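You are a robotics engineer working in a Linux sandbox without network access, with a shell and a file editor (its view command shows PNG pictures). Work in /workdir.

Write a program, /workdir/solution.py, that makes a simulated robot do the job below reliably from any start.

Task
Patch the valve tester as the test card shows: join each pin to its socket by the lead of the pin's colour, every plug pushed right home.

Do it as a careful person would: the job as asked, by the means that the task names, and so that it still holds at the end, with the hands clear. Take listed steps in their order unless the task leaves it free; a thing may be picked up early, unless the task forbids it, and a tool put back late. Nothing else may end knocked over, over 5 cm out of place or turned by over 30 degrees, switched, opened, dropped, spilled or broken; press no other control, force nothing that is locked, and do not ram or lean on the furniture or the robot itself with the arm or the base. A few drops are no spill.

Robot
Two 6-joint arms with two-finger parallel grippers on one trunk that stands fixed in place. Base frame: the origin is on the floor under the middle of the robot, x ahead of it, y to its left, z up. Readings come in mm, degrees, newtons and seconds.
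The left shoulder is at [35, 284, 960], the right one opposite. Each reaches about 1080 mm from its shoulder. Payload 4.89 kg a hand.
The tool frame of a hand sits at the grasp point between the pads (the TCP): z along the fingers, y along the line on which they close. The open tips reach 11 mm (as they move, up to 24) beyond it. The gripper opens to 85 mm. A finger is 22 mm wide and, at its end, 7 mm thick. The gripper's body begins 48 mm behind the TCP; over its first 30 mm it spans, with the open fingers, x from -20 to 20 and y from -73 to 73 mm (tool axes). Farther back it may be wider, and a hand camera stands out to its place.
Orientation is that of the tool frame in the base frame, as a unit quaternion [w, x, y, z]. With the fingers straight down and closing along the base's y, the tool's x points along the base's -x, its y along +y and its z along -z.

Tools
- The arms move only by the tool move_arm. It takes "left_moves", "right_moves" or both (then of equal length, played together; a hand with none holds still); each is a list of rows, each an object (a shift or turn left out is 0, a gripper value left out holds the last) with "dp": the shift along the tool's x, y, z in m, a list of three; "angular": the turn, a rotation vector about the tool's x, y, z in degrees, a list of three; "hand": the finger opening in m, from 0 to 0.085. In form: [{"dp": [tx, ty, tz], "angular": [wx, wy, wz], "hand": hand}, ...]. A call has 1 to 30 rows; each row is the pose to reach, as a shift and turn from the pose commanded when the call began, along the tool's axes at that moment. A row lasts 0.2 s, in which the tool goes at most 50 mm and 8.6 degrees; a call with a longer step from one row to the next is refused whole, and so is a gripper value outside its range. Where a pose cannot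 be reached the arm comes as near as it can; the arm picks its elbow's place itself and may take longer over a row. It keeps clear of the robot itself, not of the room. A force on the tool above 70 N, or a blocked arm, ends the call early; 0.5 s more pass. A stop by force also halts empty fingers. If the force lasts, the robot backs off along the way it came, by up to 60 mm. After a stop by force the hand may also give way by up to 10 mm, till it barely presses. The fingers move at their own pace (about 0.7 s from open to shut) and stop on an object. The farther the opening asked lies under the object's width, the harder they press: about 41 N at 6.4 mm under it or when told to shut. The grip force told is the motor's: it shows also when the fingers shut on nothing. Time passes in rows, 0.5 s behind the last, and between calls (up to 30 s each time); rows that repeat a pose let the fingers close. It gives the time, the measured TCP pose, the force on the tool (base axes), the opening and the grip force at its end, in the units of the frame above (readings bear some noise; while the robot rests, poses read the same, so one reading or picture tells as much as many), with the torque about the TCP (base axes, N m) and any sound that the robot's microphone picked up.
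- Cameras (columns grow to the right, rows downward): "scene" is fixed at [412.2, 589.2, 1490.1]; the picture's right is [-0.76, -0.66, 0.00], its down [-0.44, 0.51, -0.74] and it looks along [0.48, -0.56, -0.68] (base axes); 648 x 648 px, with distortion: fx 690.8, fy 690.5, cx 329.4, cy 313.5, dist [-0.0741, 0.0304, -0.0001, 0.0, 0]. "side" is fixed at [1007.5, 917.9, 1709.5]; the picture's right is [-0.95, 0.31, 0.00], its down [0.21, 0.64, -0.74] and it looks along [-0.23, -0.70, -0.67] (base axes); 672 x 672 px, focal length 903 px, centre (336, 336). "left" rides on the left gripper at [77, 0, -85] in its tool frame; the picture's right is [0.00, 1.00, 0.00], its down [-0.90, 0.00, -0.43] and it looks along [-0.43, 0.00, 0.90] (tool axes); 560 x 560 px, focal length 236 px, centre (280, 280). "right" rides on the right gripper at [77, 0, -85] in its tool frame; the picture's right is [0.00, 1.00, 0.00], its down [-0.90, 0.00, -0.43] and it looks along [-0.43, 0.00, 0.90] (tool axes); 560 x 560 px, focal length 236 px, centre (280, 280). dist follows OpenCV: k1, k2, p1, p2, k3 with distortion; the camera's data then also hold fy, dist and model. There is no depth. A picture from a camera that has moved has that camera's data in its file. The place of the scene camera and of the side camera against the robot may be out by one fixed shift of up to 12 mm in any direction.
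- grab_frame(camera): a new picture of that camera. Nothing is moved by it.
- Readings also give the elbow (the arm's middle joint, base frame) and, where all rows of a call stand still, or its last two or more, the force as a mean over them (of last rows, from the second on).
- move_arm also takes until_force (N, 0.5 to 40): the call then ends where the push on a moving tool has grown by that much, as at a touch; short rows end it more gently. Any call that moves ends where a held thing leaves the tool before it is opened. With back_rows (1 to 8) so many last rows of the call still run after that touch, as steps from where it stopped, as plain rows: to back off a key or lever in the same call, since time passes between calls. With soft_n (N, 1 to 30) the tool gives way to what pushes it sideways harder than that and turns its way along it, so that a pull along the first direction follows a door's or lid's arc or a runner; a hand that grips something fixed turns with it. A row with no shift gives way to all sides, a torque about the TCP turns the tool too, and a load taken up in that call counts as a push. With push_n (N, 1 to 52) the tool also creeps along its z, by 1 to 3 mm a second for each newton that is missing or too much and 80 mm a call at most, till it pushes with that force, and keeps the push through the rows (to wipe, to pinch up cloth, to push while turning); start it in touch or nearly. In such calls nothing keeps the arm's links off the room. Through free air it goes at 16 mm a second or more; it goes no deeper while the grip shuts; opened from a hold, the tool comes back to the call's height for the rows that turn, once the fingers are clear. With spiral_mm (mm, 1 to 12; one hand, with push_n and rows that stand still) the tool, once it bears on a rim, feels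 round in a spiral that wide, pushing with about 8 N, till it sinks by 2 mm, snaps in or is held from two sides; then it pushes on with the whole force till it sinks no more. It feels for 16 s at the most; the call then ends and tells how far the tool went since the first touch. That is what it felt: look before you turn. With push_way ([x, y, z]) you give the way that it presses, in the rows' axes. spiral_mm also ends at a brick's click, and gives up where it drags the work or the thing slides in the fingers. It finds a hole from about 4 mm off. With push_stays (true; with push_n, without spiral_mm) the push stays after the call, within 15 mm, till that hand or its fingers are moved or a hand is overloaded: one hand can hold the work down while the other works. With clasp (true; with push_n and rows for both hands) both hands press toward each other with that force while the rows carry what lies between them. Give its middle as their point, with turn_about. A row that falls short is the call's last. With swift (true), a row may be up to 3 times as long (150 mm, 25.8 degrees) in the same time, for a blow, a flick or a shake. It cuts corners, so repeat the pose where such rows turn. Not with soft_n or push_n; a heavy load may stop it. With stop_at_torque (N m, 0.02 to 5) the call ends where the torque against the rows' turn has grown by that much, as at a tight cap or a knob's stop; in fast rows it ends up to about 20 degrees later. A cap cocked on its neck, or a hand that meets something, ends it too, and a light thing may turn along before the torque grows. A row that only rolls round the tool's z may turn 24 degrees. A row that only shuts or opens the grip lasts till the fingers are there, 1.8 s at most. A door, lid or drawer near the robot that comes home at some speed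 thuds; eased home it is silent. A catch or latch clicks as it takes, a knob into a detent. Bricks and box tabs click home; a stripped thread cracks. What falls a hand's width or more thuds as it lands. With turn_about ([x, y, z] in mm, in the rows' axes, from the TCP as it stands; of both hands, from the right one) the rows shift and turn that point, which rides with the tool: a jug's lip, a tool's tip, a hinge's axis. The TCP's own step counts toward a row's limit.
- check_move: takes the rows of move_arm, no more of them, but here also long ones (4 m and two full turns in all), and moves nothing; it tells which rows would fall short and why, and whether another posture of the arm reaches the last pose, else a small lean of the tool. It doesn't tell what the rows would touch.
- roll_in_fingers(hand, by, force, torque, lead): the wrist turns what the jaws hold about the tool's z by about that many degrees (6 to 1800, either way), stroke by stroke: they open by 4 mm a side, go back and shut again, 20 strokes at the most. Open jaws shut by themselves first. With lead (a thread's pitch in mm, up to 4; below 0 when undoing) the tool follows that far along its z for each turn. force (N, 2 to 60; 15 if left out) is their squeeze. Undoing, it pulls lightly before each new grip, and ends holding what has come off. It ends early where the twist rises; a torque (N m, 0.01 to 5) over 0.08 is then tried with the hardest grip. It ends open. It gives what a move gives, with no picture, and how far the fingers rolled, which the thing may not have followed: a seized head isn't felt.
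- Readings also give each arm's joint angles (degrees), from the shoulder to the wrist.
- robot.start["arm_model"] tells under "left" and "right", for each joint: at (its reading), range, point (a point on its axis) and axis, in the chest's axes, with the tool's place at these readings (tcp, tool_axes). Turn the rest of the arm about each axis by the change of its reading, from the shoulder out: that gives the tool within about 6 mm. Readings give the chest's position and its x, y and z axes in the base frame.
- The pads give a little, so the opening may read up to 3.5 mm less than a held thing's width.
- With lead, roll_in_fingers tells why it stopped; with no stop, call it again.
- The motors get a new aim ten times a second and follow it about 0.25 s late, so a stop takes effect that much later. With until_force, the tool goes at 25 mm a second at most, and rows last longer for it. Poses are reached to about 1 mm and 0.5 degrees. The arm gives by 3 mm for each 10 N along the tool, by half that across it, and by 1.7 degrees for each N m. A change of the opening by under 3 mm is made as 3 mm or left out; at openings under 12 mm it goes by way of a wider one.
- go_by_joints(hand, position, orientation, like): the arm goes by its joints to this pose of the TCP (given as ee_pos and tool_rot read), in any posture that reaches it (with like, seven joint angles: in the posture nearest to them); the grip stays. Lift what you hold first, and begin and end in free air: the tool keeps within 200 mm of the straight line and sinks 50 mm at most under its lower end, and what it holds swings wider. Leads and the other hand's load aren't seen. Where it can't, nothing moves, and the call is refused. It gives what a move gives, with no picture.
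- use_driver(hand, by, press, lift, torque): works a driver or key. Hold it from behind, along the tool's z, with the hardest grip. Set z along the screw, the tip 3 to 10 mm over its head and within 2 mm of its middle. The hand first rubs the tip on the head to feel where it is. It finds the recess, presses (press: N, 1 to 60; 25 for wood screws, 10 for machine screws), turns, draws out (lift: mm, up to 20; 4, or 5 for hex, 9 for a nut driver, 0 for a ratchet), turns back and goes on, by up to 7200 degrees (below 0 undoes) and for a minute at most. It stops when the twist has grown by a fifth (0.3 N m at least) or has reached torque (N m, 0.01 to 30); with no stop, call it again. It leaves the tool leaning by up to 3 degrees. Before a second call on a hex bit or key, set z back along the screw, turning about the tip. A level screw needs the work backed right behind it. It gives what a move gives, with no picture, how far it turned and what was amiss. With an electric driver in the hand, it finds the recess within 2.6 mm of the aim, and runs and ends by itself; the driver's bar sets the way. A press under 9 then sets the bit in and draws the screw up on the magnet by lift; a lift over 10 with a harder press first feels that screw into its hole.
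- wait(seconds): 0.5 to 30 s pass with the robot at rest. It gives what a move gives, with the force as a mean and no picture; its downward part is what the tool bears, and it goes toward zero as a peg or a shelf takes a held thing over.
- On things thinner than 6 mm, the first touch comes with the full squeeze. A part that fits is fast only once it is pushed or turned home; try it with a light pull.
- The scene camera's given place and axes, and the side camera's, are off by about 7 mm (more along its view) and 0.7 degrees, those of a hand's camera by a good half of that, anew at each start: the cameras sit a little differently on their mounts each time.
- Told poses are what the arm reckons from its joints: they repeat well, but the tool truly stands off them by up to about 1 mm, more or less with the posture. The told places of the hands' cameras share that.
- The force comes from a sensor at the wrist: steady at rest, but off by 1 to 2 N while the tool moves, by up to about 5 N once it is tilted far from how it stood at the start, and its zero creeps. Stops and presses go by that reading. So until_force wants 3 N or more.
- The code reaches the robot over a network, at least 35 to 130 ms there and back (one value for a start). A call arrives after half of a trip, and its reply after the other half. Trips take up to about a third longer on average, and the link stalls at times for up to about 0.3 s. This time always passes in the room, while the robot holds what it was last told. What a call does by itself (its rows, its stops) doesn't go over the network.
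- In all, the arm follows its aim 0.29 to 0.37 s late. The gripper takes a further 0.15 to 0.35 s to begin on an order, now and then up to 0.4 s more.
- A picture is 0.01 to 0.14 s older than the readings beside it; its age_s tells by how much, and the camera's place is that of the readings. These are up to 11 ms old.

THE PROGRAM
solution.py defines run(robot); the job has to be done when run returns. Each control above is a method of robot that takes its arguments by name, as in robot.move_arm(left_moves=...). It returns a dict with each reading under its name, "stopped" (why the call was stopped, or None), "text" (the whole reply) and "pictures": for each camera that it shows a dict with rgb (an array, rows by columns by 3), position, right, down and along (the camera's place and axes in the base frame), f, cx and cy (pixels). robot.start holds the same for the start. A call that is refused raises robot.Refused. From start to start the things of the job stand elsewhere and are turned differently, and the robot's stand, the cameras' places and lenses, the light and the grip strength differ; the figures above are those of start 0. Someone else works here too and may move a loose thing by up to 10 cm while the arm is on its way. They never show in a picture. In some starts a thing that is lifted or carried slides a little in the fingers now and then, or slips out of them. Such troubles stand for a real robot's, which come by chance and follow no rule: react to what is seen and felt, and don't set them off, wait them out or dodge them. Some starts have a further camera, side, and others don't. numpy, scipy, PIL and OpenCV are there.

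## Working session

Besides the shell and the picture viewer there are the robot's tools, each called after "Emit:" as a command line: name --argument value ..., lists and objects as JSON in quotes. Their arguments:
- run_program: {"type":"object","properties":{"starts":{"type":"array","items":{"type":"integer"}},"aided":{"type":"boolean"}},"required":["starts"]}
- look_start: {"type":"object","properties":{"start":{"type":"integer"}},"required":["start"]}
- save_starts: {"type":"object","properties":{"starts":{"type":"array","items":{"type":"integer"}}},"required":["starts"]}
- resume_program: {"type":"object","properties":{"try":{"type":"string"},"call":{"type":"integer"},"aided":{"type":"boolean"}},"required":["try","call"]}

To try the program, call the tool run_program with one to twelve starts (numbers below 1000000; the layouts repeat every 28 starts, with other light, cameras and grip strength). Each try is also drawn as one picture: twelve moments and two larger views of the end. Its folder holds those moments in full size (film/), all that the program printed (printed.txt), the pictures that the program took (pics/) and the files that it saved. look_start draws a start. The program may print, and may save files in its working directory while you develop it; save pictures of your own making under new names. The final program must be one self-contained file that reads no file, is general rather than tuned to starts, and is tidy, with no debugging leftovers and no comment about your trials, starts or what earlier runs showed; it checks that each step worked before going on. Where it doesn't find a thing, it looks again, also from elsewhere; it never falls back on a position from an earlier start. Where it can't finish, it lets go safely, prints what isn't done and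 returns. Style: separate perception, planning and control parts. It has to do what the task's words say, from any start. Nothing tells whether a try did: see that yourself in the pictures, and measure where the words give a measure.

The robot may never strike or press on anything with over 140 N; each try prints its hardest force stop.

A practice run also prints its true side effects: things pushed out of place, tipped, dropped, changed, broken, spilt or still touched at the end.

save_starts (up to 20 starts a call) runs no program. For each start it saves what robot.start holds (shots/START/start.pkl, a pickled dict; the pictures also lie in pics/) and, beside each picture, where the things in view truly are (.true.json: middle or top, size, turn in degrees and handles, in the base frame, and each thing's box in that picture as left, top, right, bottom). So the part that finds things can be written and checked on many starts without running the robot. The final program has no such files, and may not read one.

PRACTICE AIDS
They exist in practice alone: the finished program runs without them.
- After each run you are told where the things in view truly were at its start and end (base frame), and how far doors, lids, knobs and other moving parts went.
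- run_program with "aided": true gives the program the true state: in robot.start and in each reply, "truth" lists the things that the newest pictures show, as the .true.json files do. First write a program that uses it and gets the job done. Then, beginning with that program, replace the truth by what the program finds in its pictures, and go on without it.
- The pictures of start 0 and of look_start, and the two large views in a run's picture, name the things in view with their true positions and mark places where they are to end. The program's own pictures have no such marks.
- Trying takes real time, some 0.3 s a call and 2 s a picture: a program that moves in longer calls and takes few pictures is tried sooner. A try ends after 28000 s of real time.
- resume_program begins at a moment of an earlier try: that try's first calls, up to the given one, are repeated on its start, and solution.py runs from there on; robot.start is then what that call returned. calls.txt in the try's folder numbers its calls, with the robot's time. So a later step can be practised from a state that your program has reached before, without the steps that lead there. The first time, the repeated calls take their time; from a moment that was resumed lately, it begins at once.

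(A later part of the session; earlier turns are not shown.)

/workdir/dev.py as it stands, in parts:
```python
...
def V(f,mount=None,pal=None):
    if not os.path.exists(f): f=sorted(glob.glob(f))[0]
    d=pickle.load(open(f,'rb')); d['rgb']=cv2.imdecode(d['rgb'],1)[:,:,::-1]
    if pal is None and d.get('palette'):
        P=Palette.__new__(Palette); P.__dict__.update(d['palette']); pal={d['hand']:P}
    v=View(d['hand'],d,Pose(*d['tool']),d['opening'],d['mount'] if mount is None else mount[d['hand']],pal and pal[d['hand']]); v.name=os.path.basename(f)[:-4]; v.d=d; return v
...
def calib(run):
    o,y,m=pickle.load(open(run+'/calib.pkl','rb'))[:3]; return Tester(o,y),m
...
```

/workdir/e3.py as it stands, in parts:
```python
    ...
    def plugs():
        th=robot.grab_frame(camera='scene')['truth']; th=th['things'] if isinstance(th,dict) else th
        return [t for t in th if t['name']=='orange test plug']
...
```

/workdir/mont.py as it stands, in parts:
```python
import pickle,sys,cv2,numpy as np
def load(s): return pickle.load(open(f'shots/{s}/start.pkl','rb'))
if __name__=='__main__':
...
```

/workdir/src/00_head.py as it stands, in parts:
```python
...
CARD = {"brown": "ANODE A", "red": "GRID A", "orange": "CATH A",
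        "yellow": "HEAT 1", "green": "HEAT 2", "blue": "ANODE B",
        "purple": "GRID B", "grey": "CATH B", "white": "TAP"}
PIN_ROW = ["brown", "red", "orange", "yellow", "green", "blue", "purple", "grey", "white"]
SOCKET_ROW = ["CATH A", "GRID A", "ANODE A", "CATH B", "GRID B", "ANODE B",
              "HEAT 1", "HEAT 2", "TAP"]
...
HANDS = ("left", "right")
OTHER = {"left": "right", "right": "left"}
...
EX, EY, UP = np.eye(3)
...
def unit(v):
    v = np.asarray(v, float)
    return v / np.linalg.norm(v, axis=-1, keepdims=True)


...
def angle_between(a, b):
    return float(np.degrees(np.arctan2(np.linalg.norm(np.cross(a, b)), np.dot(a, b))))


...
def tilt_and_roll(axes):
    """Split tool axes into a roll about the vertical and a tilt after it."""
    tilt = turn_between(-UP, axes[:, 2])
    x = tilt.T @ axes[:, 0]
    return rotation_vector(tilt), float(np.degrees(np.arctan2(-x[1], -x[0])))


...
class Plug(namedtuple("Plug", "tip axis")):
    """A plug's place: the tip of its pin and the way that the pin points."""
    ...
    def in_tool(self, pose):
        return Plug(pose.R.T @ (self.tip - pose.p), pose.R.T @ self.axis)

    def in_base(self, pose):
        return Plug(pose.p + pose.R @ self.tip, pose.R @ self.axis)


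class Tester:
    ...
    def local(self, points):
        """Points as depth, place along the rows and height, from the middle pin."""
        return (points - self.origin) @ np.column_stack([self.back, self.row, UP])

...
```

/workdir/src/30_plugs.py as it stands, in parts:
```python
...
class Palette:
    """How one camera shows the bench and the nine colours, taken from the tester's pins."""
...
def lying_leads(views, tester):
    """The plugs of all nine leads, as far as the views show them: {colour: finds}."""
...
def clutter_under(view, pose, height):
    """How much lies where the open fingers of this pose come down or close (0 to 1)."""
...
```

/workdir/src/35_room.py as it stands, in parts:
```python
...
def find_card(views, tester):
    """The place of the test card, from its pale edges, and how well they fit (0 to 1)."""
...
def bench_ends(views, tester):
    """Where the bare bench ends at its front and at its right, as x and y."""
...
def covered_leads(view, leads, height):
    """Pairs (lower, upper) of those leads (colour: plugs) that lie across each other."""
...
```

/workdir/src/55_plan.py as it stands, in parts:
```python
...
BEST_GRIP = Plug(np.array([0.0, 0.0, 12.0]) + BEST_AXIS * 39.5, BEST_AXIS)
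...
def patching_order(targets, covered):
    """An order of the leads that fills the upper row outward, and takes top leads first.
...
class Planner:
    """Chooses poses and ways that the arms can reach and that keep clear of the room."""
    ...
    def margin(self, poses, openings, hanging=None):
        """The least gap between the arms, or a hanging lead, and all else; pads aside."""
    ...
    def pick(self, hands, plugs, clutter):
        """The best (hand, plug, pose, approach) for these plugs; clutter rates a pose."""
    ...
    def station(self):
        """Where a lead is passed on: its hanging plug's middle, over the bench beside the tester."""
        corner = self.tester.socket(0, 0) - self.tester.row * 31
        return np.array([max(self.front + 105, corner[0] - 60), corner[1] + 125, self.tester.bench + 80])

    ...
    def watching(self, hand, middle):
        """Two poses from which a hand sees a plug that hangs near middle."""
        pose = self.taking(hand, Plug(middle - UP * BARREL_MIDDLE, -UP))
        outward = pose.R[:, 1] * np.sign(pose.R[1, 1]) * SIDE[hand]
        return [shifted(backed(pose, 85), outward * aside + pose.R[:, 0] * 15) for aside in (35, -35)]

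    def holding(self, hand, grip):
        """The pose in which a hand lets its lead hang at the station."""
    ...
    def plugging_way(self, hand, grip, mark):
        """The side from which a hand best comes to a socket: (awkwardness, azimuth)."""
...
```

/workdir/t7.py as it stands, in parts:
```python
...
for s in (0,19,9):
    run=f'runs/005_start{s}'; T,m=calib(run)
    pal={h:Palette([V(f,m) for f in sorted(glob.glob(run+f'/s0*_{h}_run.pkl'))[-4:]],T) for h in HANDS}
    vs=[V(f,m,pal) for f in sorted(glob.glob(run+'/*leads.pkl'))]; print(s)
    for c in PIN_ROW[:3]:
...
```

```bash
cd /workdir && cat > t9.py <<'EOF'
from dev import *
def note(*a): pass
for s in map(int,sys.argv[1:]):
    run=f'runs/005_start{s}'; T,m=calib(run)
    pal={h:Palette([V(f,m) for f in sorted(glob.glob(run+f'/s0*_{h}_run.pkl'))[-4:]],T) for h in HANDS}
    vs=[V(f,m,pal) for f in sorted(glob.glob(run+'/*leads.pkl'))]; cv=[V(f,m,pal) for f in sorted(glob.glob(run+'/*card.pkl'))]
    P=Planner(pickle.load(open(f'shots/{s}/start.pkl','rb'))); P.tester=T; P.card,_=find_card(cv,T); P.front,P.wall=bench_ends(vs,T)
    finds=lying_leads(vs,T); leads={c:[f.plug for f in p] for c,p in finds.items()}
    cov=set().union(*[covered_leads(v,leads,T.bench) for v in vs]); tg={c:SOCKET_ROW.index(CARD[c]) for c in PIN_ROW}
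    order=patching_order(tg,cov); print(s,len(leads),cov,order,P.station())
    for h in HANDS:
        t=time.time(); H=P.holding(h,BEST_GRIP); print('  hold',h,H.p,*tilt_and_roll(H.R),BEST_GRIP.in_base(H).axis,[round(P.margin({h:H,OTHER[h]:w},{h:12,OTHER[h]:45})) for w in P.watching(OTHER[h],P.station())],'%.1f'%(time.time()-t))
    for c in order:
        t=time.time(); plugs=leads[c]; hand="left" if T.local(plugs[0].middle)[1] < 0 else "right"
        view=min((v for v in vs if v.hand==hand),key=lambda v:np.linalg.norm(v.position-plugs[0].middle))
        try:
            _,plug,pose,ap=P.pick([hand],plugs,lambda p:25*clutter_under(view,p,T.bench))
            g=plug.in_tool(pose); H=P.holding(hand,Plug(g.tip*(1,0,1),unit(g.axis*(1,0,1))))
            txt=f"lean {angle_between(pose.R[:,2],-UP):.0f} skew {np.degrees(np.arcsin(g.axis[1])):.0f} tilt {np.degrees(np.arcsin(pose.R[2,1])):.0f} m {P.margin({hand:ap},{hand:26}):.0f} cl {clutter_under(view,pose,T.bench):.2f} hold {H.p} {tilt_and_roll(H.R)[0]} {tilt_and_roll(H.R)[1]:.0f}"
        except Setback as e: txt='FAIL '+str(e)
        up,lo=(1,tg[c]),(0,PIN_ROW.index(c))
        print(f'  {c:7s}',txt,[(h[0],'%.1f/%d %.1f/%d'%(*P.plugging_way(h,BEST_GRIP,up),*P.plugging_way(OTHER[h],BEST_GRIP,lo))) for h in HANDS],'%.1f'%(time.time()-t))
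        P.patched.append((up,lo))
EOF
python t9.py 0 19 25 5
```

```text
0 9 {('grey', 'yellow')} ['blue', 'purple', 'yellow', 'grey', 'brown', 'red', 'orange', 'green', 'white'] [757.  273.5 820.2]
  hold left [ 783.3  295.9 1000.8] [-13.  -35.7   0. ] -105.00000000000001 [ 0.6  0.4 -0.7] [64, 43] 0.1
  hold right [ 783.3  251.1 1000.8] [ 13.  -35.7   0. ] 105.00000000000001 [ 0.6 -0.4 -0.7] [64, 43] 0.1
  blue    lean 20 skew -12 tilt 0 m 18 cl 0.07 hold [ 718.2  234.7 1000.5] [ 17.7 -17.7   0. ] 45 [('l', '0.1/55 0.1/-15'), ('r', '0.1/-55 0.1/15')] 0.4
  purple  lean 32 skew 12 tilt 0 m 72 cl 0.13 hold [ 749.4  326.3 1002.6] [ -8.6 -23.5   0. ] -75 [('l', '0.1/55 0.1/-15'), ('r', '2.6/15 0.2/0')] 0.4
  yellow  lean 20 skew 0 tilt -0 m 65 cl 0.00 hold [ 718.5  235.  1001.1] [ 17.7 -17.7   0. ] 45 [('l', '5.5/-15 0.1/-15'), ('r', '0.4/-75 0.1/15')] 0.3
  grey    lean 20 skew -0 tilt -0 m 60 cl 0.00 hold [ 718.5  235.  1001.1] [ 17.7 -17.7   0. ] 45 [('l', '0.3/75 0.1/-15'), ('r', '3.5/15 0.2/0')] 0.3
  brown   lean 20 skew 0 tilt 0 m 66 cl 0.00 hold [ 718.5  312.  1001.1] [-17.7 -17.7   0. ] -45 [('l', '0.1/55 0.1/-15'), ('r', '2.3/0 0.1/15')] 0.3
  red     lean 20 skew 0 tilt 0 m 50 cl 0.00 hold [ 718.5  235.  1001.1] [ 17.7 -17.7   0. ] 45 [('l', '1.5/90 0.1/-15'), ('r', '6.7/-55 0.2/0')] 0.3
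  orange  lean 20 skew 0 tilt 0 m 63 cl 0.08 hold [ 718.5  312.  1001.1] [-17.7 -17.7   0. ] -45 [('l', '0.4/75 0.2/0'), ('r', '5.5/15 0.2/0')] 0.3
  green   lean 20 skew 0 tilt 0 m 76 cl 0.00 hold [ 718.5  312.  1001.1] [-17.7 -17.7   0. ] -45 [('l', '4.3/-15 0.3/0'), ('r', '0.3/-75 0.3/0')] 0.3
  white   lean 20 skew 0 tilt 0 m 53 cl 0.00 hold [ 718.5  312.  1001.1] [-17.7 -17.7   0. ] -45 [('l', '2.4/0 0.1/-15'), ('r', '0.1/-55 0.2/0')] 0.3
19 9 {('green', 'brown'), ('yellow', 'grey')} ['blue', 'purple', 'grey', 'brown', 'red', 'orange', 'yellow', 'green', 'white'] [786.3 221.3 820.5]
  hold left [ 812.5  243.6 1001. ] [-13.  -35.7   0. ] -105.00000000000001 [ 0.6  0.4 -0.7] [64, 43] 0.1
  hold right [ 812.5  198.9 1001. ] [ 13.  -35.7   0. ] 105.00000000000001 [ 0.6 -0.4 -0.7] [64, 43] 0.1
  blue    lean 20 skew 0 tilt 0 m 42 cl 0.01 hold [ 747.8  182.8 1001.3] [ 17.7 -17.7   0. ] 45 [('l', '0.1/55 0.1/-15'), ('r', '0.1/-55 0.1/15')] 0.3
  purple  lean 21 skew -23 tilt -7 m 45 cl 0.14 hold [ 735.3  264.5 1062.8] [ -8.6 -23.5   0. ] -45 [('l', '0.1/55 0.1/-15'), ('r', '2.6/15 0.2/0')] 2.5
  grey    lean 20 skew 0 tilt 0 m 61 cl 0.00 hold [ 747.8  182.8 1001.3] [ 17.7 -17.7   0. ] 45 [('l', '0.1/55 0.1/-15'), ('r', '1.0/0 0.2/0')] 0.3
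  brown   lean 20 skew -0 tilt -0 m 61 cl 0.00 hold [ 747.8  259.8 1001.3] [-17.7 -17.7   0. ] -45 [('l', '0.1/55 0.1/-15'), ('r', '1.1/0 0.1/15')] 0.3
  red     lean 20 skew 0 tilt 0 m 62 cl 0.00 hold [ 747.8  182.8 1001.3] [ 17.7 -17.7   0. ] 45 [('l', '1.5/90 0.1/-15'), ('r', '4.7/-55 0.2/0')] 0.3
  orange  lean 20 skew 0 tilt 0 m 60 cl 0.03 hold [ 747.8  259.8 1001.3] [-17.7 -17.7   0. ] -45 [('l', '0.4/75 0.1/-15'), ('r', '5.5/15 0.2/0')] 0.3
  yellow  lean 20 skew 0 tilt 0 m 49 cl 0.00 hold [ 747.8  182.8 1001.3] [ 17.7 -17.7   0. ] 45 [('l', '9.8/-15 0.1/-15'), ('r', '1.5/-90 0.2/0')] 0.3
  green   lean 20 skew -0 tilt -0 m 76 cl 0.00 hold [ 747.8  259.8 1001.3] [-17.7 -17.7   0. ] -45 [('l', '4.3/-15 0.3/0'), ('r', '0.3/-75 0.3/0')] 0.4
  white   lean 20 skew 0 tilt 0 m 76 cl 0.00 hold [ 747.8  259.8 1001.3] [-17.7 -17.7   0. ] -45 [('l', '2.4/0 0.1/-15'), ('r', '0.1/-55 0.2/0')] 0.3
25 9 {('green', 'brown')} ['blue', 'purple', 'yellow', 'grey', 'brown', 'red', 'orange', 'green', 'white'] [770.3 283.1 819.6]
  hold left [ 796.6  305.4 1000.1] [-13.  -35.7   0. ] -105.00000000000001 [ 0.6  0.4 -0.7] [64, 43] 0.1
  hold right [ 796.6  260.7 1000.1] [ 13.  -35.7   0. ] 105.00000000000001 [ 0.6 -0.4 -0.7] [64, 43] 0.1
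  blue    lean 33 skew -12 tilt 7 m 11 cl 0.13 hold [ 760.9  227.8 1005.4] [  8.6 -23.5   0. ] 75 [('l', '0.1/55 0.1/-15'), ('r', '0.1/-55 0.1/15')] 1.3
  purple  lean 32 skew 12 tilt 0 m 39 cl 0.10 hold [ 762.7  335.8 1002. ] [ -8.6 -23.5   0. ] -75 [('l', '0.1/55 0.1/-15'), ('r', '2.6/15 0.2/0')] 0.4
  yellow  lean 20 skew 0 tilt 0 m 69 cl 0.00 hold [ 731.9  244.6 1000.4] [ 17.7 -17.7   0. ] 45 [('l', '5.5/-15 0.1/-15'), ('r', '0.4/-75 0.1/15')] 0.3
  grey    lean 20 skew 0 tilt 0 m 66 cl 0.00 hold [ 731.9  244.6 1000.4] [ 17.7 -17.7   0. ] 45 [('l', '0.3/75 0.1/-15'), ('r', '3.5/15 0.2/0')] 0.3
  brown   lean 20 skew 0 tilt 0 m 68 cl 0.00 hold [ 731.9  321.6 1000.4] [-17.7 -17.7   0. ] -45 [('l', '0.1/55 0.1/-15'), ('r', '2.3/0 0.1/15')] 0.3
  red     lean 20 skew -0 tilt -0 m 54 cl 0.00 hold [ 731.9  244.6 1000.4] [ 17.7 -17.7   0. ] 45 [('l', '1.5/90 0.1/-15'), ('r', '6.7/-55 0.2/0')] 0.3
  orange  lean 20 skew -0 tilt -0 m 47 cl 0.09 hold [ 731.9  321.6 1000.4] [-17.7 -17.7   0. ] -45 [('l', '0.4/75 0.2/0'), ('r', '5.5/15 0.2/0')] 0.3
  green   lean 20 skew 0 tilt 0 m 62 cl 0.00 hold [ 731.9  321.6 1000.4] [-17.7 -17.7   0. ] -45 [('l', '4.3/-15 0.3/0'), ('r', '0.3/-75 0.3/0')] 0.3
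  white   lean 20 skew -0 tilt -0 m 57 cl 0.00 hold [ 731.9  321.6 1000.4] [-17.7 -17.7   0. ] -45 [('l', '2.4/0 0.1/-15'), ('r', '0.1/-55 0.2/0')] 0.3
5 9 {('blue', 'red')} ['purple', 'grey', 'brown', 'red', 'orange', 'blue', 'yellow', 'green', 'white'] [721.8 113.9 820.2]
  hold left [ 748.   136.3 1000.7] [-13.  -35.7   0. ] -105.00000000000001 [ 0.6  0.4 -0.7] [64, 43] 0.1
  hold right [ 748.    91.6 1000.7] [ 13.  -35.7   0. ] 105.00000000000001 [ 0.6 -0.4 -0.7] [64, 43] 0.1
  purple  lean 32 skew -0 tilt -0 m 65 cl 0.11 hold [ 714.1  166.2 1003. ] [ -8.6 -23.5   0. ] -75 [('l', '0.1/55 0.1/-15'), ('r', '0.1/-55 0.1/15')] 0.3
  grey    lean 20 skew 0 tilt 0 m 66 cl 0.01 hold [ 683.3   75.4 1001. ] [ 17.7 -17.7   0. ] 45 [('l', '0.1/55 0.1/-15'), ('r', '1.0/0 0.2/0')] 0.3
  brown   lean 20 skew 0 tilt 0 m 76 cl 0.00 hold [ 683.3  152.4 1001. ] [-17.7 -17.7   0. ] -45 [('l', '0.1/55 0.1/-15'), ('r', '1.1/0 0.1/15')] 0.3
  red     lean 20 skew 0 tilt 0 m 62 cl 0.00 hold [ 683.3   75.4 1001. ] [ 17.7 -17.7   0. ] 45 [('l', '1.5/90 0.1/-15'), ('r', '4.7/-55 0.2/0')] 0.3
  orange  lean 20 skew 0 tilt 0 m 59 cl 0.05 hold [ 683.3  152.4 1001. ] [-17.7 -17.7   0. ] -45 [('l', '0.4/75 0.1/-15'), ('r', '5.5/15 0.2/0')] 0.3
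  blue    lean 20 skew 0 tilt 0 m 61 cl 0.00 hold [ 683.3   75.4 1001. ] [ 17.7 -17.7   0. ] 45 [('l', '8.8/55 0.2/0'), ('r', '2.2/-90 0.1/15')] 0.3
  yellow  lean 20 skew 0 tilt 0 m 67 cl 0.00 hold [ 683.3   75.4 1001. ] [ 17.7 -17.7   0. ] 45 [('l', '9.8/-15 0.1/-15'), ('r', '1.5/-90 0.2/0')] 0.3
  green   lean 20 skew 12 tilt -0 m 50 cl 0.03 hold [ 682.9  152.8 1000.5] [-17.7 -17.7   0. ] -45 [('l', '5.3/0 0.3/0'), ('r', '0.3/-75 0.3/0')] 0.3
  white   lean 20 skew 0 tilt 0 m 65 cl 0.00 hold [ 683.3  152.4 1001. ] [-17.7 -17.7   0. ] -45 [('l', '8.9/35 0.1/-15'), ('r', '0.1/-55 0.2/0')] 0.3
```

Emit:
run_program --starts '[0,5,19,25]' --aided true

```text
start 0: the program ran to its end; ended at 232 s after 151 calls; force stops 0; side effects: none; picture: runs/006_start0/film.png
truly, at the start (base frame, mm): brown test lead middle [720.0, 314.0, 743.0]; brown test plug middle [706.0, 228.0, 746.0], turned 2.0 degrees; brown test plug middle [740.0, 229.0, 746.0], turned 2.0 degrees; red test lead middle [865.0, -332.0, 743.0]; red test plug middle [848.0, -247.0, 746.0], turned 0.0 degrees; red test plug middle [882.0, -247.0, 746.0], turned 0.0 degrees; orange test lead middle [932.0, 292.0, 743.0]; orange test plug middle [915.0, 206.0, 746.0], turned 0.0 degrees; orange test plug middle [949.0, 206.0, 746.0], turned 0.0 degrees; yellow test lead middle [693.0, -333.0, 743.0]; yellow test plug middle [700.0, -246.0, 746.0], turned -16.0 degrees; yellow test plug middle [733.0, -256.0, 746.0], turned -16.0 degrees; green test lead middle [790.0, 344.0, 743.0]; green test plug middle [773.0, 258.0, 746.0], turned 0.0 degrees; green test plug middle [807.0, 258.0, 746.0], turned 0.0 degrees; blue test lead middle [964.0, -373.0, 743.0]
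truly, at the end (base frame, mm): brown test lead middle [720.0, 314.0, 743.0]; brown test plug middle [706.0, 228.0, 746.0], turned 2.0 degrees; brown test plug middle [740.0, 229.0, 746.0], turned 2.0 degrees; red test lead middle [865.0, -332.0, 743.0]; red test plug middle [848.0, -247.0, 746.0], turned 0.0 degrees; red test plug middle [882.0, -247.0, 746.0], turned 0.0 degrees; orange test lead middle [931.0, 292.0, 743.0]; orange test plug middle [915.0, 206.0, 746.0], turned 0.0 degrees; orange test plug middle [949.0, 207.0, 746.0], turned 1.0 degrees; yellow test lead middle [693.0, -333.0, 743.0]; yellow test plug middle [700.0, -246.0, 746.0], turned -16.0 degrees; yellow test plug middle [733.0, -256.0, 746.0], turned -16.0 degrees; green test lead middle [790.0, 344.0, 743.0]; green test plug middle [773.0, 258.0, 746.0], turned 0.0 degrees; green test plug middle [807.0, 258.0, 746.0], turned 0.0 degrees; blue test lead middle [794.0, -76.0, 870.0]

start 5: the program ran to its end; ended at 6 s after 6 calls; force stops 0; side effects: none; picture: runs/006_start5/film.png
truly, at the start (base frame, mm): brown test lead middle [641.0, 149.0, 743.0]; brown test plug middle [628.0, 63.0, 746.0], turned 3.0 degrees; brown test plug middle [662.0, 65.0, 746.0], turned 3.0 degrees; red test lead middle [812.0, -498.0, 743.0]; red test plug middle [794.0, -412.0, 746.0], turned 1.0 degrees; red test plug middle [828.0, -412.0, 746.0], turned 1.0 degrees; orange test lead middle [883.0, 134.0, 743.0]; orange test plug middle [863.0, 49.0, 746.0], turned -2.0 degrees; orange test plug middle [897.0, 48.0, 746.0], turned -2.0 degrees; yellow test lead middle [644.0, -390.0, 743.0]; yellow test plug middle [650.0, -303.0, 746.0], turned -15.0 degrees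; yellow test plug middle [682.0, -312.0, 746.0], turned -15.0 degrees; green test lead middle [716.0, 125.0, 743.0]; green test plug middle [723.0, 38.0, 746.0], turned 15.0 degrees; green test plug middle [755.0, 47.0, 746.0], turned 15.0 degrees; blue test lead middle [864.0, -507.0, 743.0]
truly, at the end (base frame, mm): brown test lead middle [641.0, 149.0, 743.0]; brown test plug middle [628.0, 63.0, 746.0], turned 3.0 degrees; brown test plug middle [662.0, 65.0, 746.0], turned 3.0 degrees; red test lead middle [812.0, -498.0, 743.0]; red test plug middle [794.0, -412.0, 746.0], turned 1.0 degrees; red test plug middle [828.0, -412.0, 746.0], turned 1.0 degrees; orange test lead middle [883.0, 134.0, 743.0]; orange test plug middle [863.0, 49.0, 746.0], turned -2.0 degrees; orange test plug middle [897.0, 48.0, 746.0], turned -2.0 degrees; yellow test lead middle [644.0, -390.0, 743.0]; yellow test plug middle [650.0, -303.0, 746.0], turned -15.0 degrees; yellow test plug middle [682.0, -312.0, 746.0], turned -15.0 degrees; green test lead middle [716.0, 125.0, 743.0]; green test plug middle [723.0, 38.0, 746.0], turned 15.0 degrees; green test plug middle [755.0, 47.0, 746.0], turned 15.0 degrees; blue test lead middle [864.0, -507.0, 743.0]
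failed [''] Setback('there is no free way for the arms')

start 19: the program ran to its end; ended at 6 s after 6 calls; force stops 0; side effects: none; picture: runs/006_start19/film.png
truly, at the start (base frame, mm): brown test lead middle [733.0, 127.0, 745.0]; brown test plug middle [698.0, 48.0, 746.0], turned -16.0 degrees; brown test plug middle [730.0, 39.0, 746.0], turned -16.0 degrees; red test lead middle [868.0, -404.0, 743.0]; red test plug middle [850.0, -318.0, 746.0], turned 0.0 degrees; red test plug middle [884.0, -318.0, 746.0], turned 0.0 degrees; orange test lead middle [932.0, 242.0, 743.0]; orange test plug middle [915.0, 156.0, 746.0], turned 0.0 degrees; orange test plug middle [949.0, 156.0, 746.0], turned 0.0 degrees; yellow test lead middle [723.0, -423.0, 743.0]; yellow test plug middle [698.0, -339.0, 746.0], turned 6.0 degrees; yellow test plug middle [733.0, -336.0, 746.0], turned 5.0 degrees; green test lead middle [680.0, 210.0, 743.0]; green test plug middle [697.0, 124.0, 746.0], turned 23.0 degrees; green test plug middle [729.0, 138.0, 746.0], turned 23.0 degrees; blue test lead middle [949.0, -427.0, 743.0]
truly, at the end (base frame, mm): brown test lead middle [733.0, 127.0, 745.0]; brown test plug middle [698.0, 48.0, 746.0], turned -16.0 degrees; brown test plug middle [730.0, 39.0, 746.0], turned -16.0 degrees; red test lead middle [868.0, -404.0, 743.0]; red test plug middle [850.0, -318.0, 746.0], turned 0.0 degrees; red test plug middle [884.0, -318.0, 746.0], turned 0.0 degrees; orange test lead middle [932.0, 242.0, 743.0]; orange test plug middle [915.0, 156.0, 746.0], turned 0.0 degrees; orange test plug middle [949.0, 156.0, 746.0], turned 0.0 degrees; yellow test lead middle [723.0, -423.0, 743.0]; yellow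 test plug middle [698.0, -339.0, 746.0], turned 6.0 degrees; yellow test plug middle [733.0, -336.0, 746.0], turned 5.0 degrees; green test lead middle [680.0, 210.0, 743.0]; green test plug middle [697.0, 124.0, 746.0], turned 23.0 degrees; green test plug middle [729.0, 138.0, 746.0], turned 23.0 degrees; blue test lead middle [949.0, -427.0, 743.0]
failed [''] Setback('there is no free way for the arms')

start 25: the program ran to its end; ended at 97 s after 58 calls; force stops 0; side effects: vt blue lead a is still touched; picture: runs/006_start25/film.png
truly, at the start (base frame, mm): brown test lead middle [742.0, 202.0, 745.0]; brown test plug middle [702.0, 129.0, 746.0], turned -23.0 degrees; brown test plug middle [733.0, 115.0, 746.0], turned -23.0 degrees; red test lead middle [860.0, -322.0, 743.0]; red test plug middle [845.0, -236.0, 746.0], turned -1.0 degrees; red test plug middle [879.0, -237.0, 746.0], turned -1.0 degrees; orange test lead middle [932.0, 292.0, 743.0]; orange test plug middle [915.0, 206.0, 746.0], turned 0.0 degrees; orange test plug middle [949.0, 206.0, 746.0], turned 0.0 degrees; yellow test lead middle [686.0, -248.0, 743.0]; yellow test plug middle [686.0, -161.0, 746.0], turned -11.0 degrees; yellow test plug middle [719.0, -168.0, 746.0], turned -11.0 degrees; green test lead middle [708.0, 289.0, 743.0]; green test plug middle [690.0, 204.0, 746.0], turned -1.0 degrees; green test plug middle [724.0, 203.0, 746.0], turned -1.0 degrees; blue test lead middle [1043.0, -320.0, 743.0]
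truly, at the end (base frame, mm): brown test lead middle [742.0, 202.0, 745.0]; brown test plug middle [702.0, 129.0, 746.0], turned -23.0 degrees; brown test plug middle [733.0, 115.0, 746.0], turned -23.0 degrees; red test lead middle [860.0, -322.0, 743.0]; red test plug middle [845.0, -236.0, 746.0], turned -1.0 degrees; red test plug middle [879.0, -237.0, 746.0], turned -1.0 degrees; orange test lead middle [932.0, 292.0, 743.0]; orange test plug middle [915.0, 206.0, 746.0], turned 0.0 degrees; orange test plug middle [949.0, 206.0, 746.0], turned 0.0 degrees; yellow test lead middle [686.0, -248.0, 743.0]; yellow test plug middle [686.0, -161.0, 746.0], turned -11.0 degrees; yellow test plug middle [719.0, -168.0, 746.0], turned -11.0 degrees; green test lead middle [708.0, 289.0, 743.0]; green test plug middle [690.0, 204.0, 746.0], turned -1.0 degrees; green test plug middle [724.0, 203.0, 746.0], turned -1.0 degrees; blue test lead middle [788.0, 306.0, 938.0]
failed ['_blue'] Setback('the fingers missed the hanging plug')
```

```bash
cd /workdir && ls && wc -l src/* && cat build.sh dev_hooks.py e4.py && cat src/00_head.py
```

```text
base.py
build.sh
cam.py
dev.py
dev_hooks.py
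e1.py
e2.py
e3.py
e4.py
mont.py
pics
runs
shots
show.py
solution.py
src
start0
t1.py
t2.py
t3.py
t4.py
t5.py
t6.py
t7.py
t8.py
t9.py
v
  215 src/00_head.py
   69 src/10_camera.py
  109 src/20_panel.py
  242 src/30_plugs.py
   64 src/35_room.py
   72 src/50_kin.py
  262 src/55_plan.py
  101 src/70_control.py
  274 src/80_job.py
 1408 total
#!/bin/bash
cd /workdir; cat src/[0-9]*.py "$@" > solution.py; python -c "import ast;ast.parse(open('solution.py').read())"; python -m pyflakes solution.py 2>/dev/null; wc -l solution.py
# ---------------------------------------------------------------- development hooks
import pickle as _pk, time as _tm, sys as _sys, traceback as _tb, re as _re
np.set_printoptions(precision=1, suppress=True, linewidth=250)
_N=[0,0]; _T0=_tm.time(); TAG=['']; PEEK=[True]
def _fmt(x):
    if isinstance(x,Plug): return 'Plug(mid %s ax %s)'%(x.middle,np.array2string(x.axis,precision=2))
    if isinstance(x,(float,np.floating)): return '%.2f'%x
    if isinstance(x,dict): return '{'+', '.join('%s: %s'%(k,_fmt(v)) for k,v in x.items())+'}'
    if isinstance(x,(list,tuple)): return '['+', '.join(_fmt(v) for v in x)+']'
    return str(x)
def note(*a):
    with open('log.txt','a') as f: f.write(' '.join(_fmt(x) for x in a)+'\n')
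def dump(name,x): _pk.dump(x,open(name+'.pkl','wb'))
def _caller(skip=()):
    f=_sys._getframe(2)
    while f.f_code.co_name.startswith(('<','_')) or f.f_code.co_name in skip: f=f.f_back
    return f.f_code.co_name
_look=Arms.look
def _look2(self,hand):
    v=_look(self,hand); _N[0]+=1; _N[1]+=1
    d=dict(v.picture); d['rgb']=cv2.imencode('.png',v.picture['rgb'][:,:,::-1])[1]
    d.update(hand=hand,tool=tuple(v.tool),opening=v.opening,mount=self.mounts[hand],other=tuple(self.pose(OTHER[hand])),other_opening=self.opening(OTHER[hand]),time=self.reading['time'],palette=self.palettes[hand] and self.palettes[hand].__dict__,grips={h:tuple(g) for h,g in getattr(self,'_grips',{}).items()})
    name=f"s{_N[0]:03d}_{hand}_{_caller(('view_from','peek'))}{TAG[0]}"
    _pk.dump(d,open(name+'.pkl','wb')); note(f'   [{_N[1]}] snap',name); v.name=name
    return v
Arms.look=_look2
def peek(job,*cams):
    if not PEEK[0]: return
    job.arms._grips=job.grips
    for c in cams:
        if c in HANDS: job.arms.look(c)
        else:
            r=job.arms.robot.grab_frame(camera=c); _N[0]+=1; _N[1]+=1
            name=f"s{_N[0]:03d}_{c}_{_caller(('peek',))}{TAG[0]}.jpg"; cv2.imwrite(name,r['pictures'][c]['rgb'][:,:,::-1]); note(f'   [{_N[1]}] snap',name)
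            if r.get('truth'): note('   truth',[(t['centre'],t['yaw'],t['tilt']) for t in r['truth'] if t['name']==TAG[0][1:]+' test plug'])
_send=Arms.send
def _send2(self,paths,openings=None,**o):
    ok=_send(self,paths,openings,**o); _N[1]+=1; r=self.reading
    s=f"   [{_N[1]}] {_caller(('move','go','travel','view_from','grip','press'))} t={r['time']} real={_tm.time()-_T0:.0f} n={len(next(iter(paths.values())))} {({k:v for k,v in o.items() if k!='push_way'}) or ''}"
    for h in paths: s+=f" {h[0].upper()} {self.pose(h).p} e={gap(self.pose(h),paths[h][-1])[0]:.1f}/{gap(self.pose(h),paths[h][-1])[1]:.1f} F={self.force(h)} o={self.opening(h)}"
    extra=[l[:150] for l in r['text'].split('\n') if ':' in l and not l.startswith(('left_','right_','time','chest','left joints','right joints','stopped'))]
    note(s,('STOP '+r['stopped'][:130]) if r['stopped'] else '',extra or '')
    return ok
Arms.send=_send2
_wait=Arms.wait
def _wait2(self,s):
    _wait(self,s); _N[1]+=1
Arms.wait=_wait2
_patch=Job.patch
def _patch2(self,c):
    TAG[0]='_'+c; self.arms._grips=self.grips; note('=====',c); return _patch(self,c)
Job.patch=_patch2
def run(robot):
    job=Job(robot)
    try:
        job.survey()
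        order=patching_order(job.targets,job.covered); note('order',order)
        for c in order[:2]: job.patch(c)
    except Exception as e:
        note(_tb.format_exc()); print('failed',TAG,repr(e)[:200]); peek(job,'scene','left','right')
"""Patch the valve tester as its test card shows.

Each lead is lifted from the bench by one plug. The other hand takes the plug that
hangs down, so that both ends stay under control, and the two plugs are pushed home
one after the other. The parts are: geometry, perception, planning, control, the job.
"""
from collections import namedtuple
from itertools import product

import cv2
import numpy as np
from scipy.optimize import least_squares
from scipy.spatial.transform import Rotation

# The test card (pin colour -> socket), and the tester's two rows from left to right.
CARD = {"brown": "ANODE A", "red": "GRID A", "orange": "CATH A",
        "yellow": "HEAT 1", "green": "HEAT 2", "blue": "ANODE B",
        "purple": "GRID B", "grey": "CATH B", "white": "TAP"}
PIN_ROW = ["brown", "red", "orange", "yellow", "green", "blue", "purple", "grey", "white"]
SOCKET_ROW = ["CATH A", "GRID A", "ANODE A", "CATH B", "GRID B", "ANODE B",
              "HEAT 1", "HEAT 2", "TAP"]

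# Sizes of the parts, in mm and degrees. Lengths on a plug count from the tip of its pin.
PITCH, ROW_GAP, SLOPE = 34.0, 55.0, 20.0
PIN_ROW_HEIGHT = 42.5
TESTER_FRONT, TESTER_BACK, TESTER_HALF_WIDTH, DECK_HEIGHT = -34.0, 168.0, 167.0, 33.0
DISC_RADII = (11.0, 9.5)
PIN_END, BARREL_MIDDLE, BARREL_END, PLUG_END = 17.5, 32.5, 47.5, 57.0
PIN_RADIUS, BARREL_RADIUS = 2.0, 6.0
CABLE_LENGTH = 228.0
CARD_WIDTH, CARD_HEIGHT, CARD_LEAN = 380.0, 285.0, 30.0

# The hand, in tool axes.
FINGER_TIP, FINGER_HALF_WIDTH, FINGER_THICKNESS = 24.0, 11.0, 7.0

HANDS = ("left", "right")
OTHER = {"left": "right", "right": "left"}
SIDE = {"left": 1.0, "right": -1.0}


class Setback(Exception):
    """A step did not work out; the job decides how to go on."""


# ======================================================================== geometry

EX, EY, UP = np.eye(3)
FINGERS_DOWN = np.diag([-1.0, 1.0, -1.0])

Pose = namedtuple("Pose", "p R")


def unit(v):
    v = np.asarray(v, float)
    return v / np.linalg.norm(v, axis=-1, keepdims=True)


def across(v, axis):
    """The part of v that is square to the unit vector axis."""
    return v - axis * np.dot(v, axis)


def turn(axis, degrees):
    """The matrix of a turn about a unit axis."""
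    return cv2.Rodrigues(np.asarray(axis, float) * np.radians(degrees))[0]


def turn_between(a, b):
    """The matrix of the shortest turn that takes unit vector a to b."""
    axis = np.cross(a, b)
    size = np.linalg.norm(axis)
    return np.eye(3) if size < 1e-9 else turn(axis / size, angle_between(a, b))


def angle_between(a, b):
    return float(np.degrees(np.arctan2(np.linalg.norm(np.cross(a, b)), np.dot(a, b))))


def rotation_vector(matrix):
    """A turn as its axis times its angle in degrees."""
    return np.degrees(cv2.Rodrigues(np.ascontiguousarray(matrix))[0].ravel())


def heading(degrees):
    return np.array([np.cos(np.radians(degrees)), np.sin(np.radians(degrees)), 0.0])


def frame(z, x):
    z = unit(z)
    x = unit(across(np.asarray(x, float), z))
    return np.column_stack([x, np.cross(z, x), z])


def shifted(pose, shift):
    return Pose(pose.p + shift, pose.R)


def leaning(lean, side, roll=0.0):
    """Tool axes whose wrist leans from upright toward the level direction side."""
    tip = turn(unit(np.cross(UP, side)), lean)
    return tip @ turn(UP, roll) @ FINGERS_DOWN


def tilt_and_roll(axes):
    """Split tool axes into a roll about the vertical and a tilt after it."""
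    tilt = turn_between(-UP, axes[:, 2])
    x = tilt.T @ axes[:, 0]
    return rotation_vector(tilt), float(np.degrees(np.arctan2(-x[1], -x[0])))


def blend(a, b, shares):
    """Poses on the way from a to b. The roll never passes the wrist's stop."""
    (tilt_a, roll_a), (tilt_b, roll_b) = tilt_and_roll(a.R), tilt_and_roll(b.R)
    poses = []
    for s in shares:
        tilt = cv2.Rodrigues(np.radians(tilt_a + s * (tilt_b - tilt_a)))[0]
        roll = turn(UP, roll_a + s * (roll_b - roll_a))
        poses.append(Pose(a.p + s * (b.p - a.p), tilt @ roll @ FINGERS_DOWN))
    return poses


def gap(a, b):
    """How far two poses lie apart, in mm and in degrees."""
    return (float(np.linalg.norm(a.p - b.p)),
            float(np.linalg.norm(rotation_vector(a.R.T @ b.R))))


def segment_distance(points, start, end):
    """How far points lie from a segment, and at what share of its length."""
    span = end - start
    share = (points - start) @ span / (span @ span + 1e-9)
    nearest = start + np.clip(share, 0, 1)[..., None] * span
    return np.linalg.norm(points - nearest, axis=-1), share


def box_distance(points, low, high):
    """How far points lie outside a box; below 0 within it."""
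    over = np.maximum(np.subtract(low, points), np.subtract(points, high))
    return np.linalg.norm(np.maximum(over, 0), axis=-1) + np.minimum(over.max(axis=-1), 0)


def finger_tip(opening):
    """How far the fingers reach beyond the TCP; they swing back as they open."""
    return FINGER_TIP - 13.0 * (opening / 85.0) ** 2.3


class Plug(namedtuple("Plug", "tip axis")):
    """A plug's place: the tip of its pin and the way that the pin points."""

    def at(self, length):
        return self.tip - self.axis * length

    @property
    def middle(self):
        return self.at(BARREL_MIDDLE)

    def distance(self, points):
        """How far points lie from the plug's middle line."""
        return segment_distance(points, self.tip, self.at(PLUG_END))[0]

    def in_tool(self, pose):
        return Plug(pose.R.T @ (self.tip - pose.p), pose.R.T @ self.axis)

    def in_base(self, pose):
        return Plug(pose.p + pose.R @ self.tip, pose.R @ self.axis)


class Tester:
    """The tester's place: its middle pin and the heading of its depth."""

    def __init__(self, origin, yaw):
        self.origin, self.yaw = np.asarray(origin, float), float(yaw)
        self.bench = self.origin[2] - PIN_ROW_HEIGHT
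        self.back = heading(yaw)
        self.row = np.cross(self.back, UP)
        slope = np.radians(SLOPE)
        self.uphill = self.back * np.cos(slope) + UP * np.sin(slope)
        self.normal = UP * np.cos(slope) - self.back * np.sin(slope)

    def socket(self, row, column):
        return self.origin + self.row * PITCH * (column - 4) + self.uphill * ROW_GAP * row

    def local(self, points):
        """Points as depth, place along the rows and height, from the middle pin."""
        return (points - self.origin) @ np.column_stack([self.back, self.row, UP])

    def distance(self, points):
        """How far points lie outside the tester's body, at least; below 0 within it."""
        depth, place, height = np.moveaxis(self.local(points), -1, 0)
        return np.max([TESTER_FRONT - depth, depth - TESTER_BACK, np.abs(place) - TESTER_HALF_WIDTH,
                       height - DECK_HEIGHT, (points - self.origin) @ self.normal], axis=0)

    def hides(self, point, eye):
        return bool(self.distance(np.linspace(point, eye, 60)).min() < 0)


class Card:
    """The test card's place: the middle of its lower edge and the heading of its lean."""

    def __init__(self, origin, yaw):
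        self.origin, self.back = np.asarray(origin, float), heading(yaw)
        self.row = np.cross(self.back, UP)
        lean = np.radians(CARD_LEAN)
        self.rise = self.back * np.sin(lean) + UP * np.cos(lean)

    def distance(self, points):
        """How far points lie from the card and the stand under it."""
        offsets = points - self.origin
        card = offsets @ np.column_stack([self.row, self.rise, np.cross(self.row, self.rise)])
        stand = offsets @ np.column_stack([self.row, self.back, UP])
        return np.minimum(
            box_distance(card, (-CARD_WIDTH / 2, 0, -8), (CARD_WIDTH / 2, CARD_HEIGHT, 0)),
            box_distance(stand, (-150, 25, -200), (150, 200, 0)))
```

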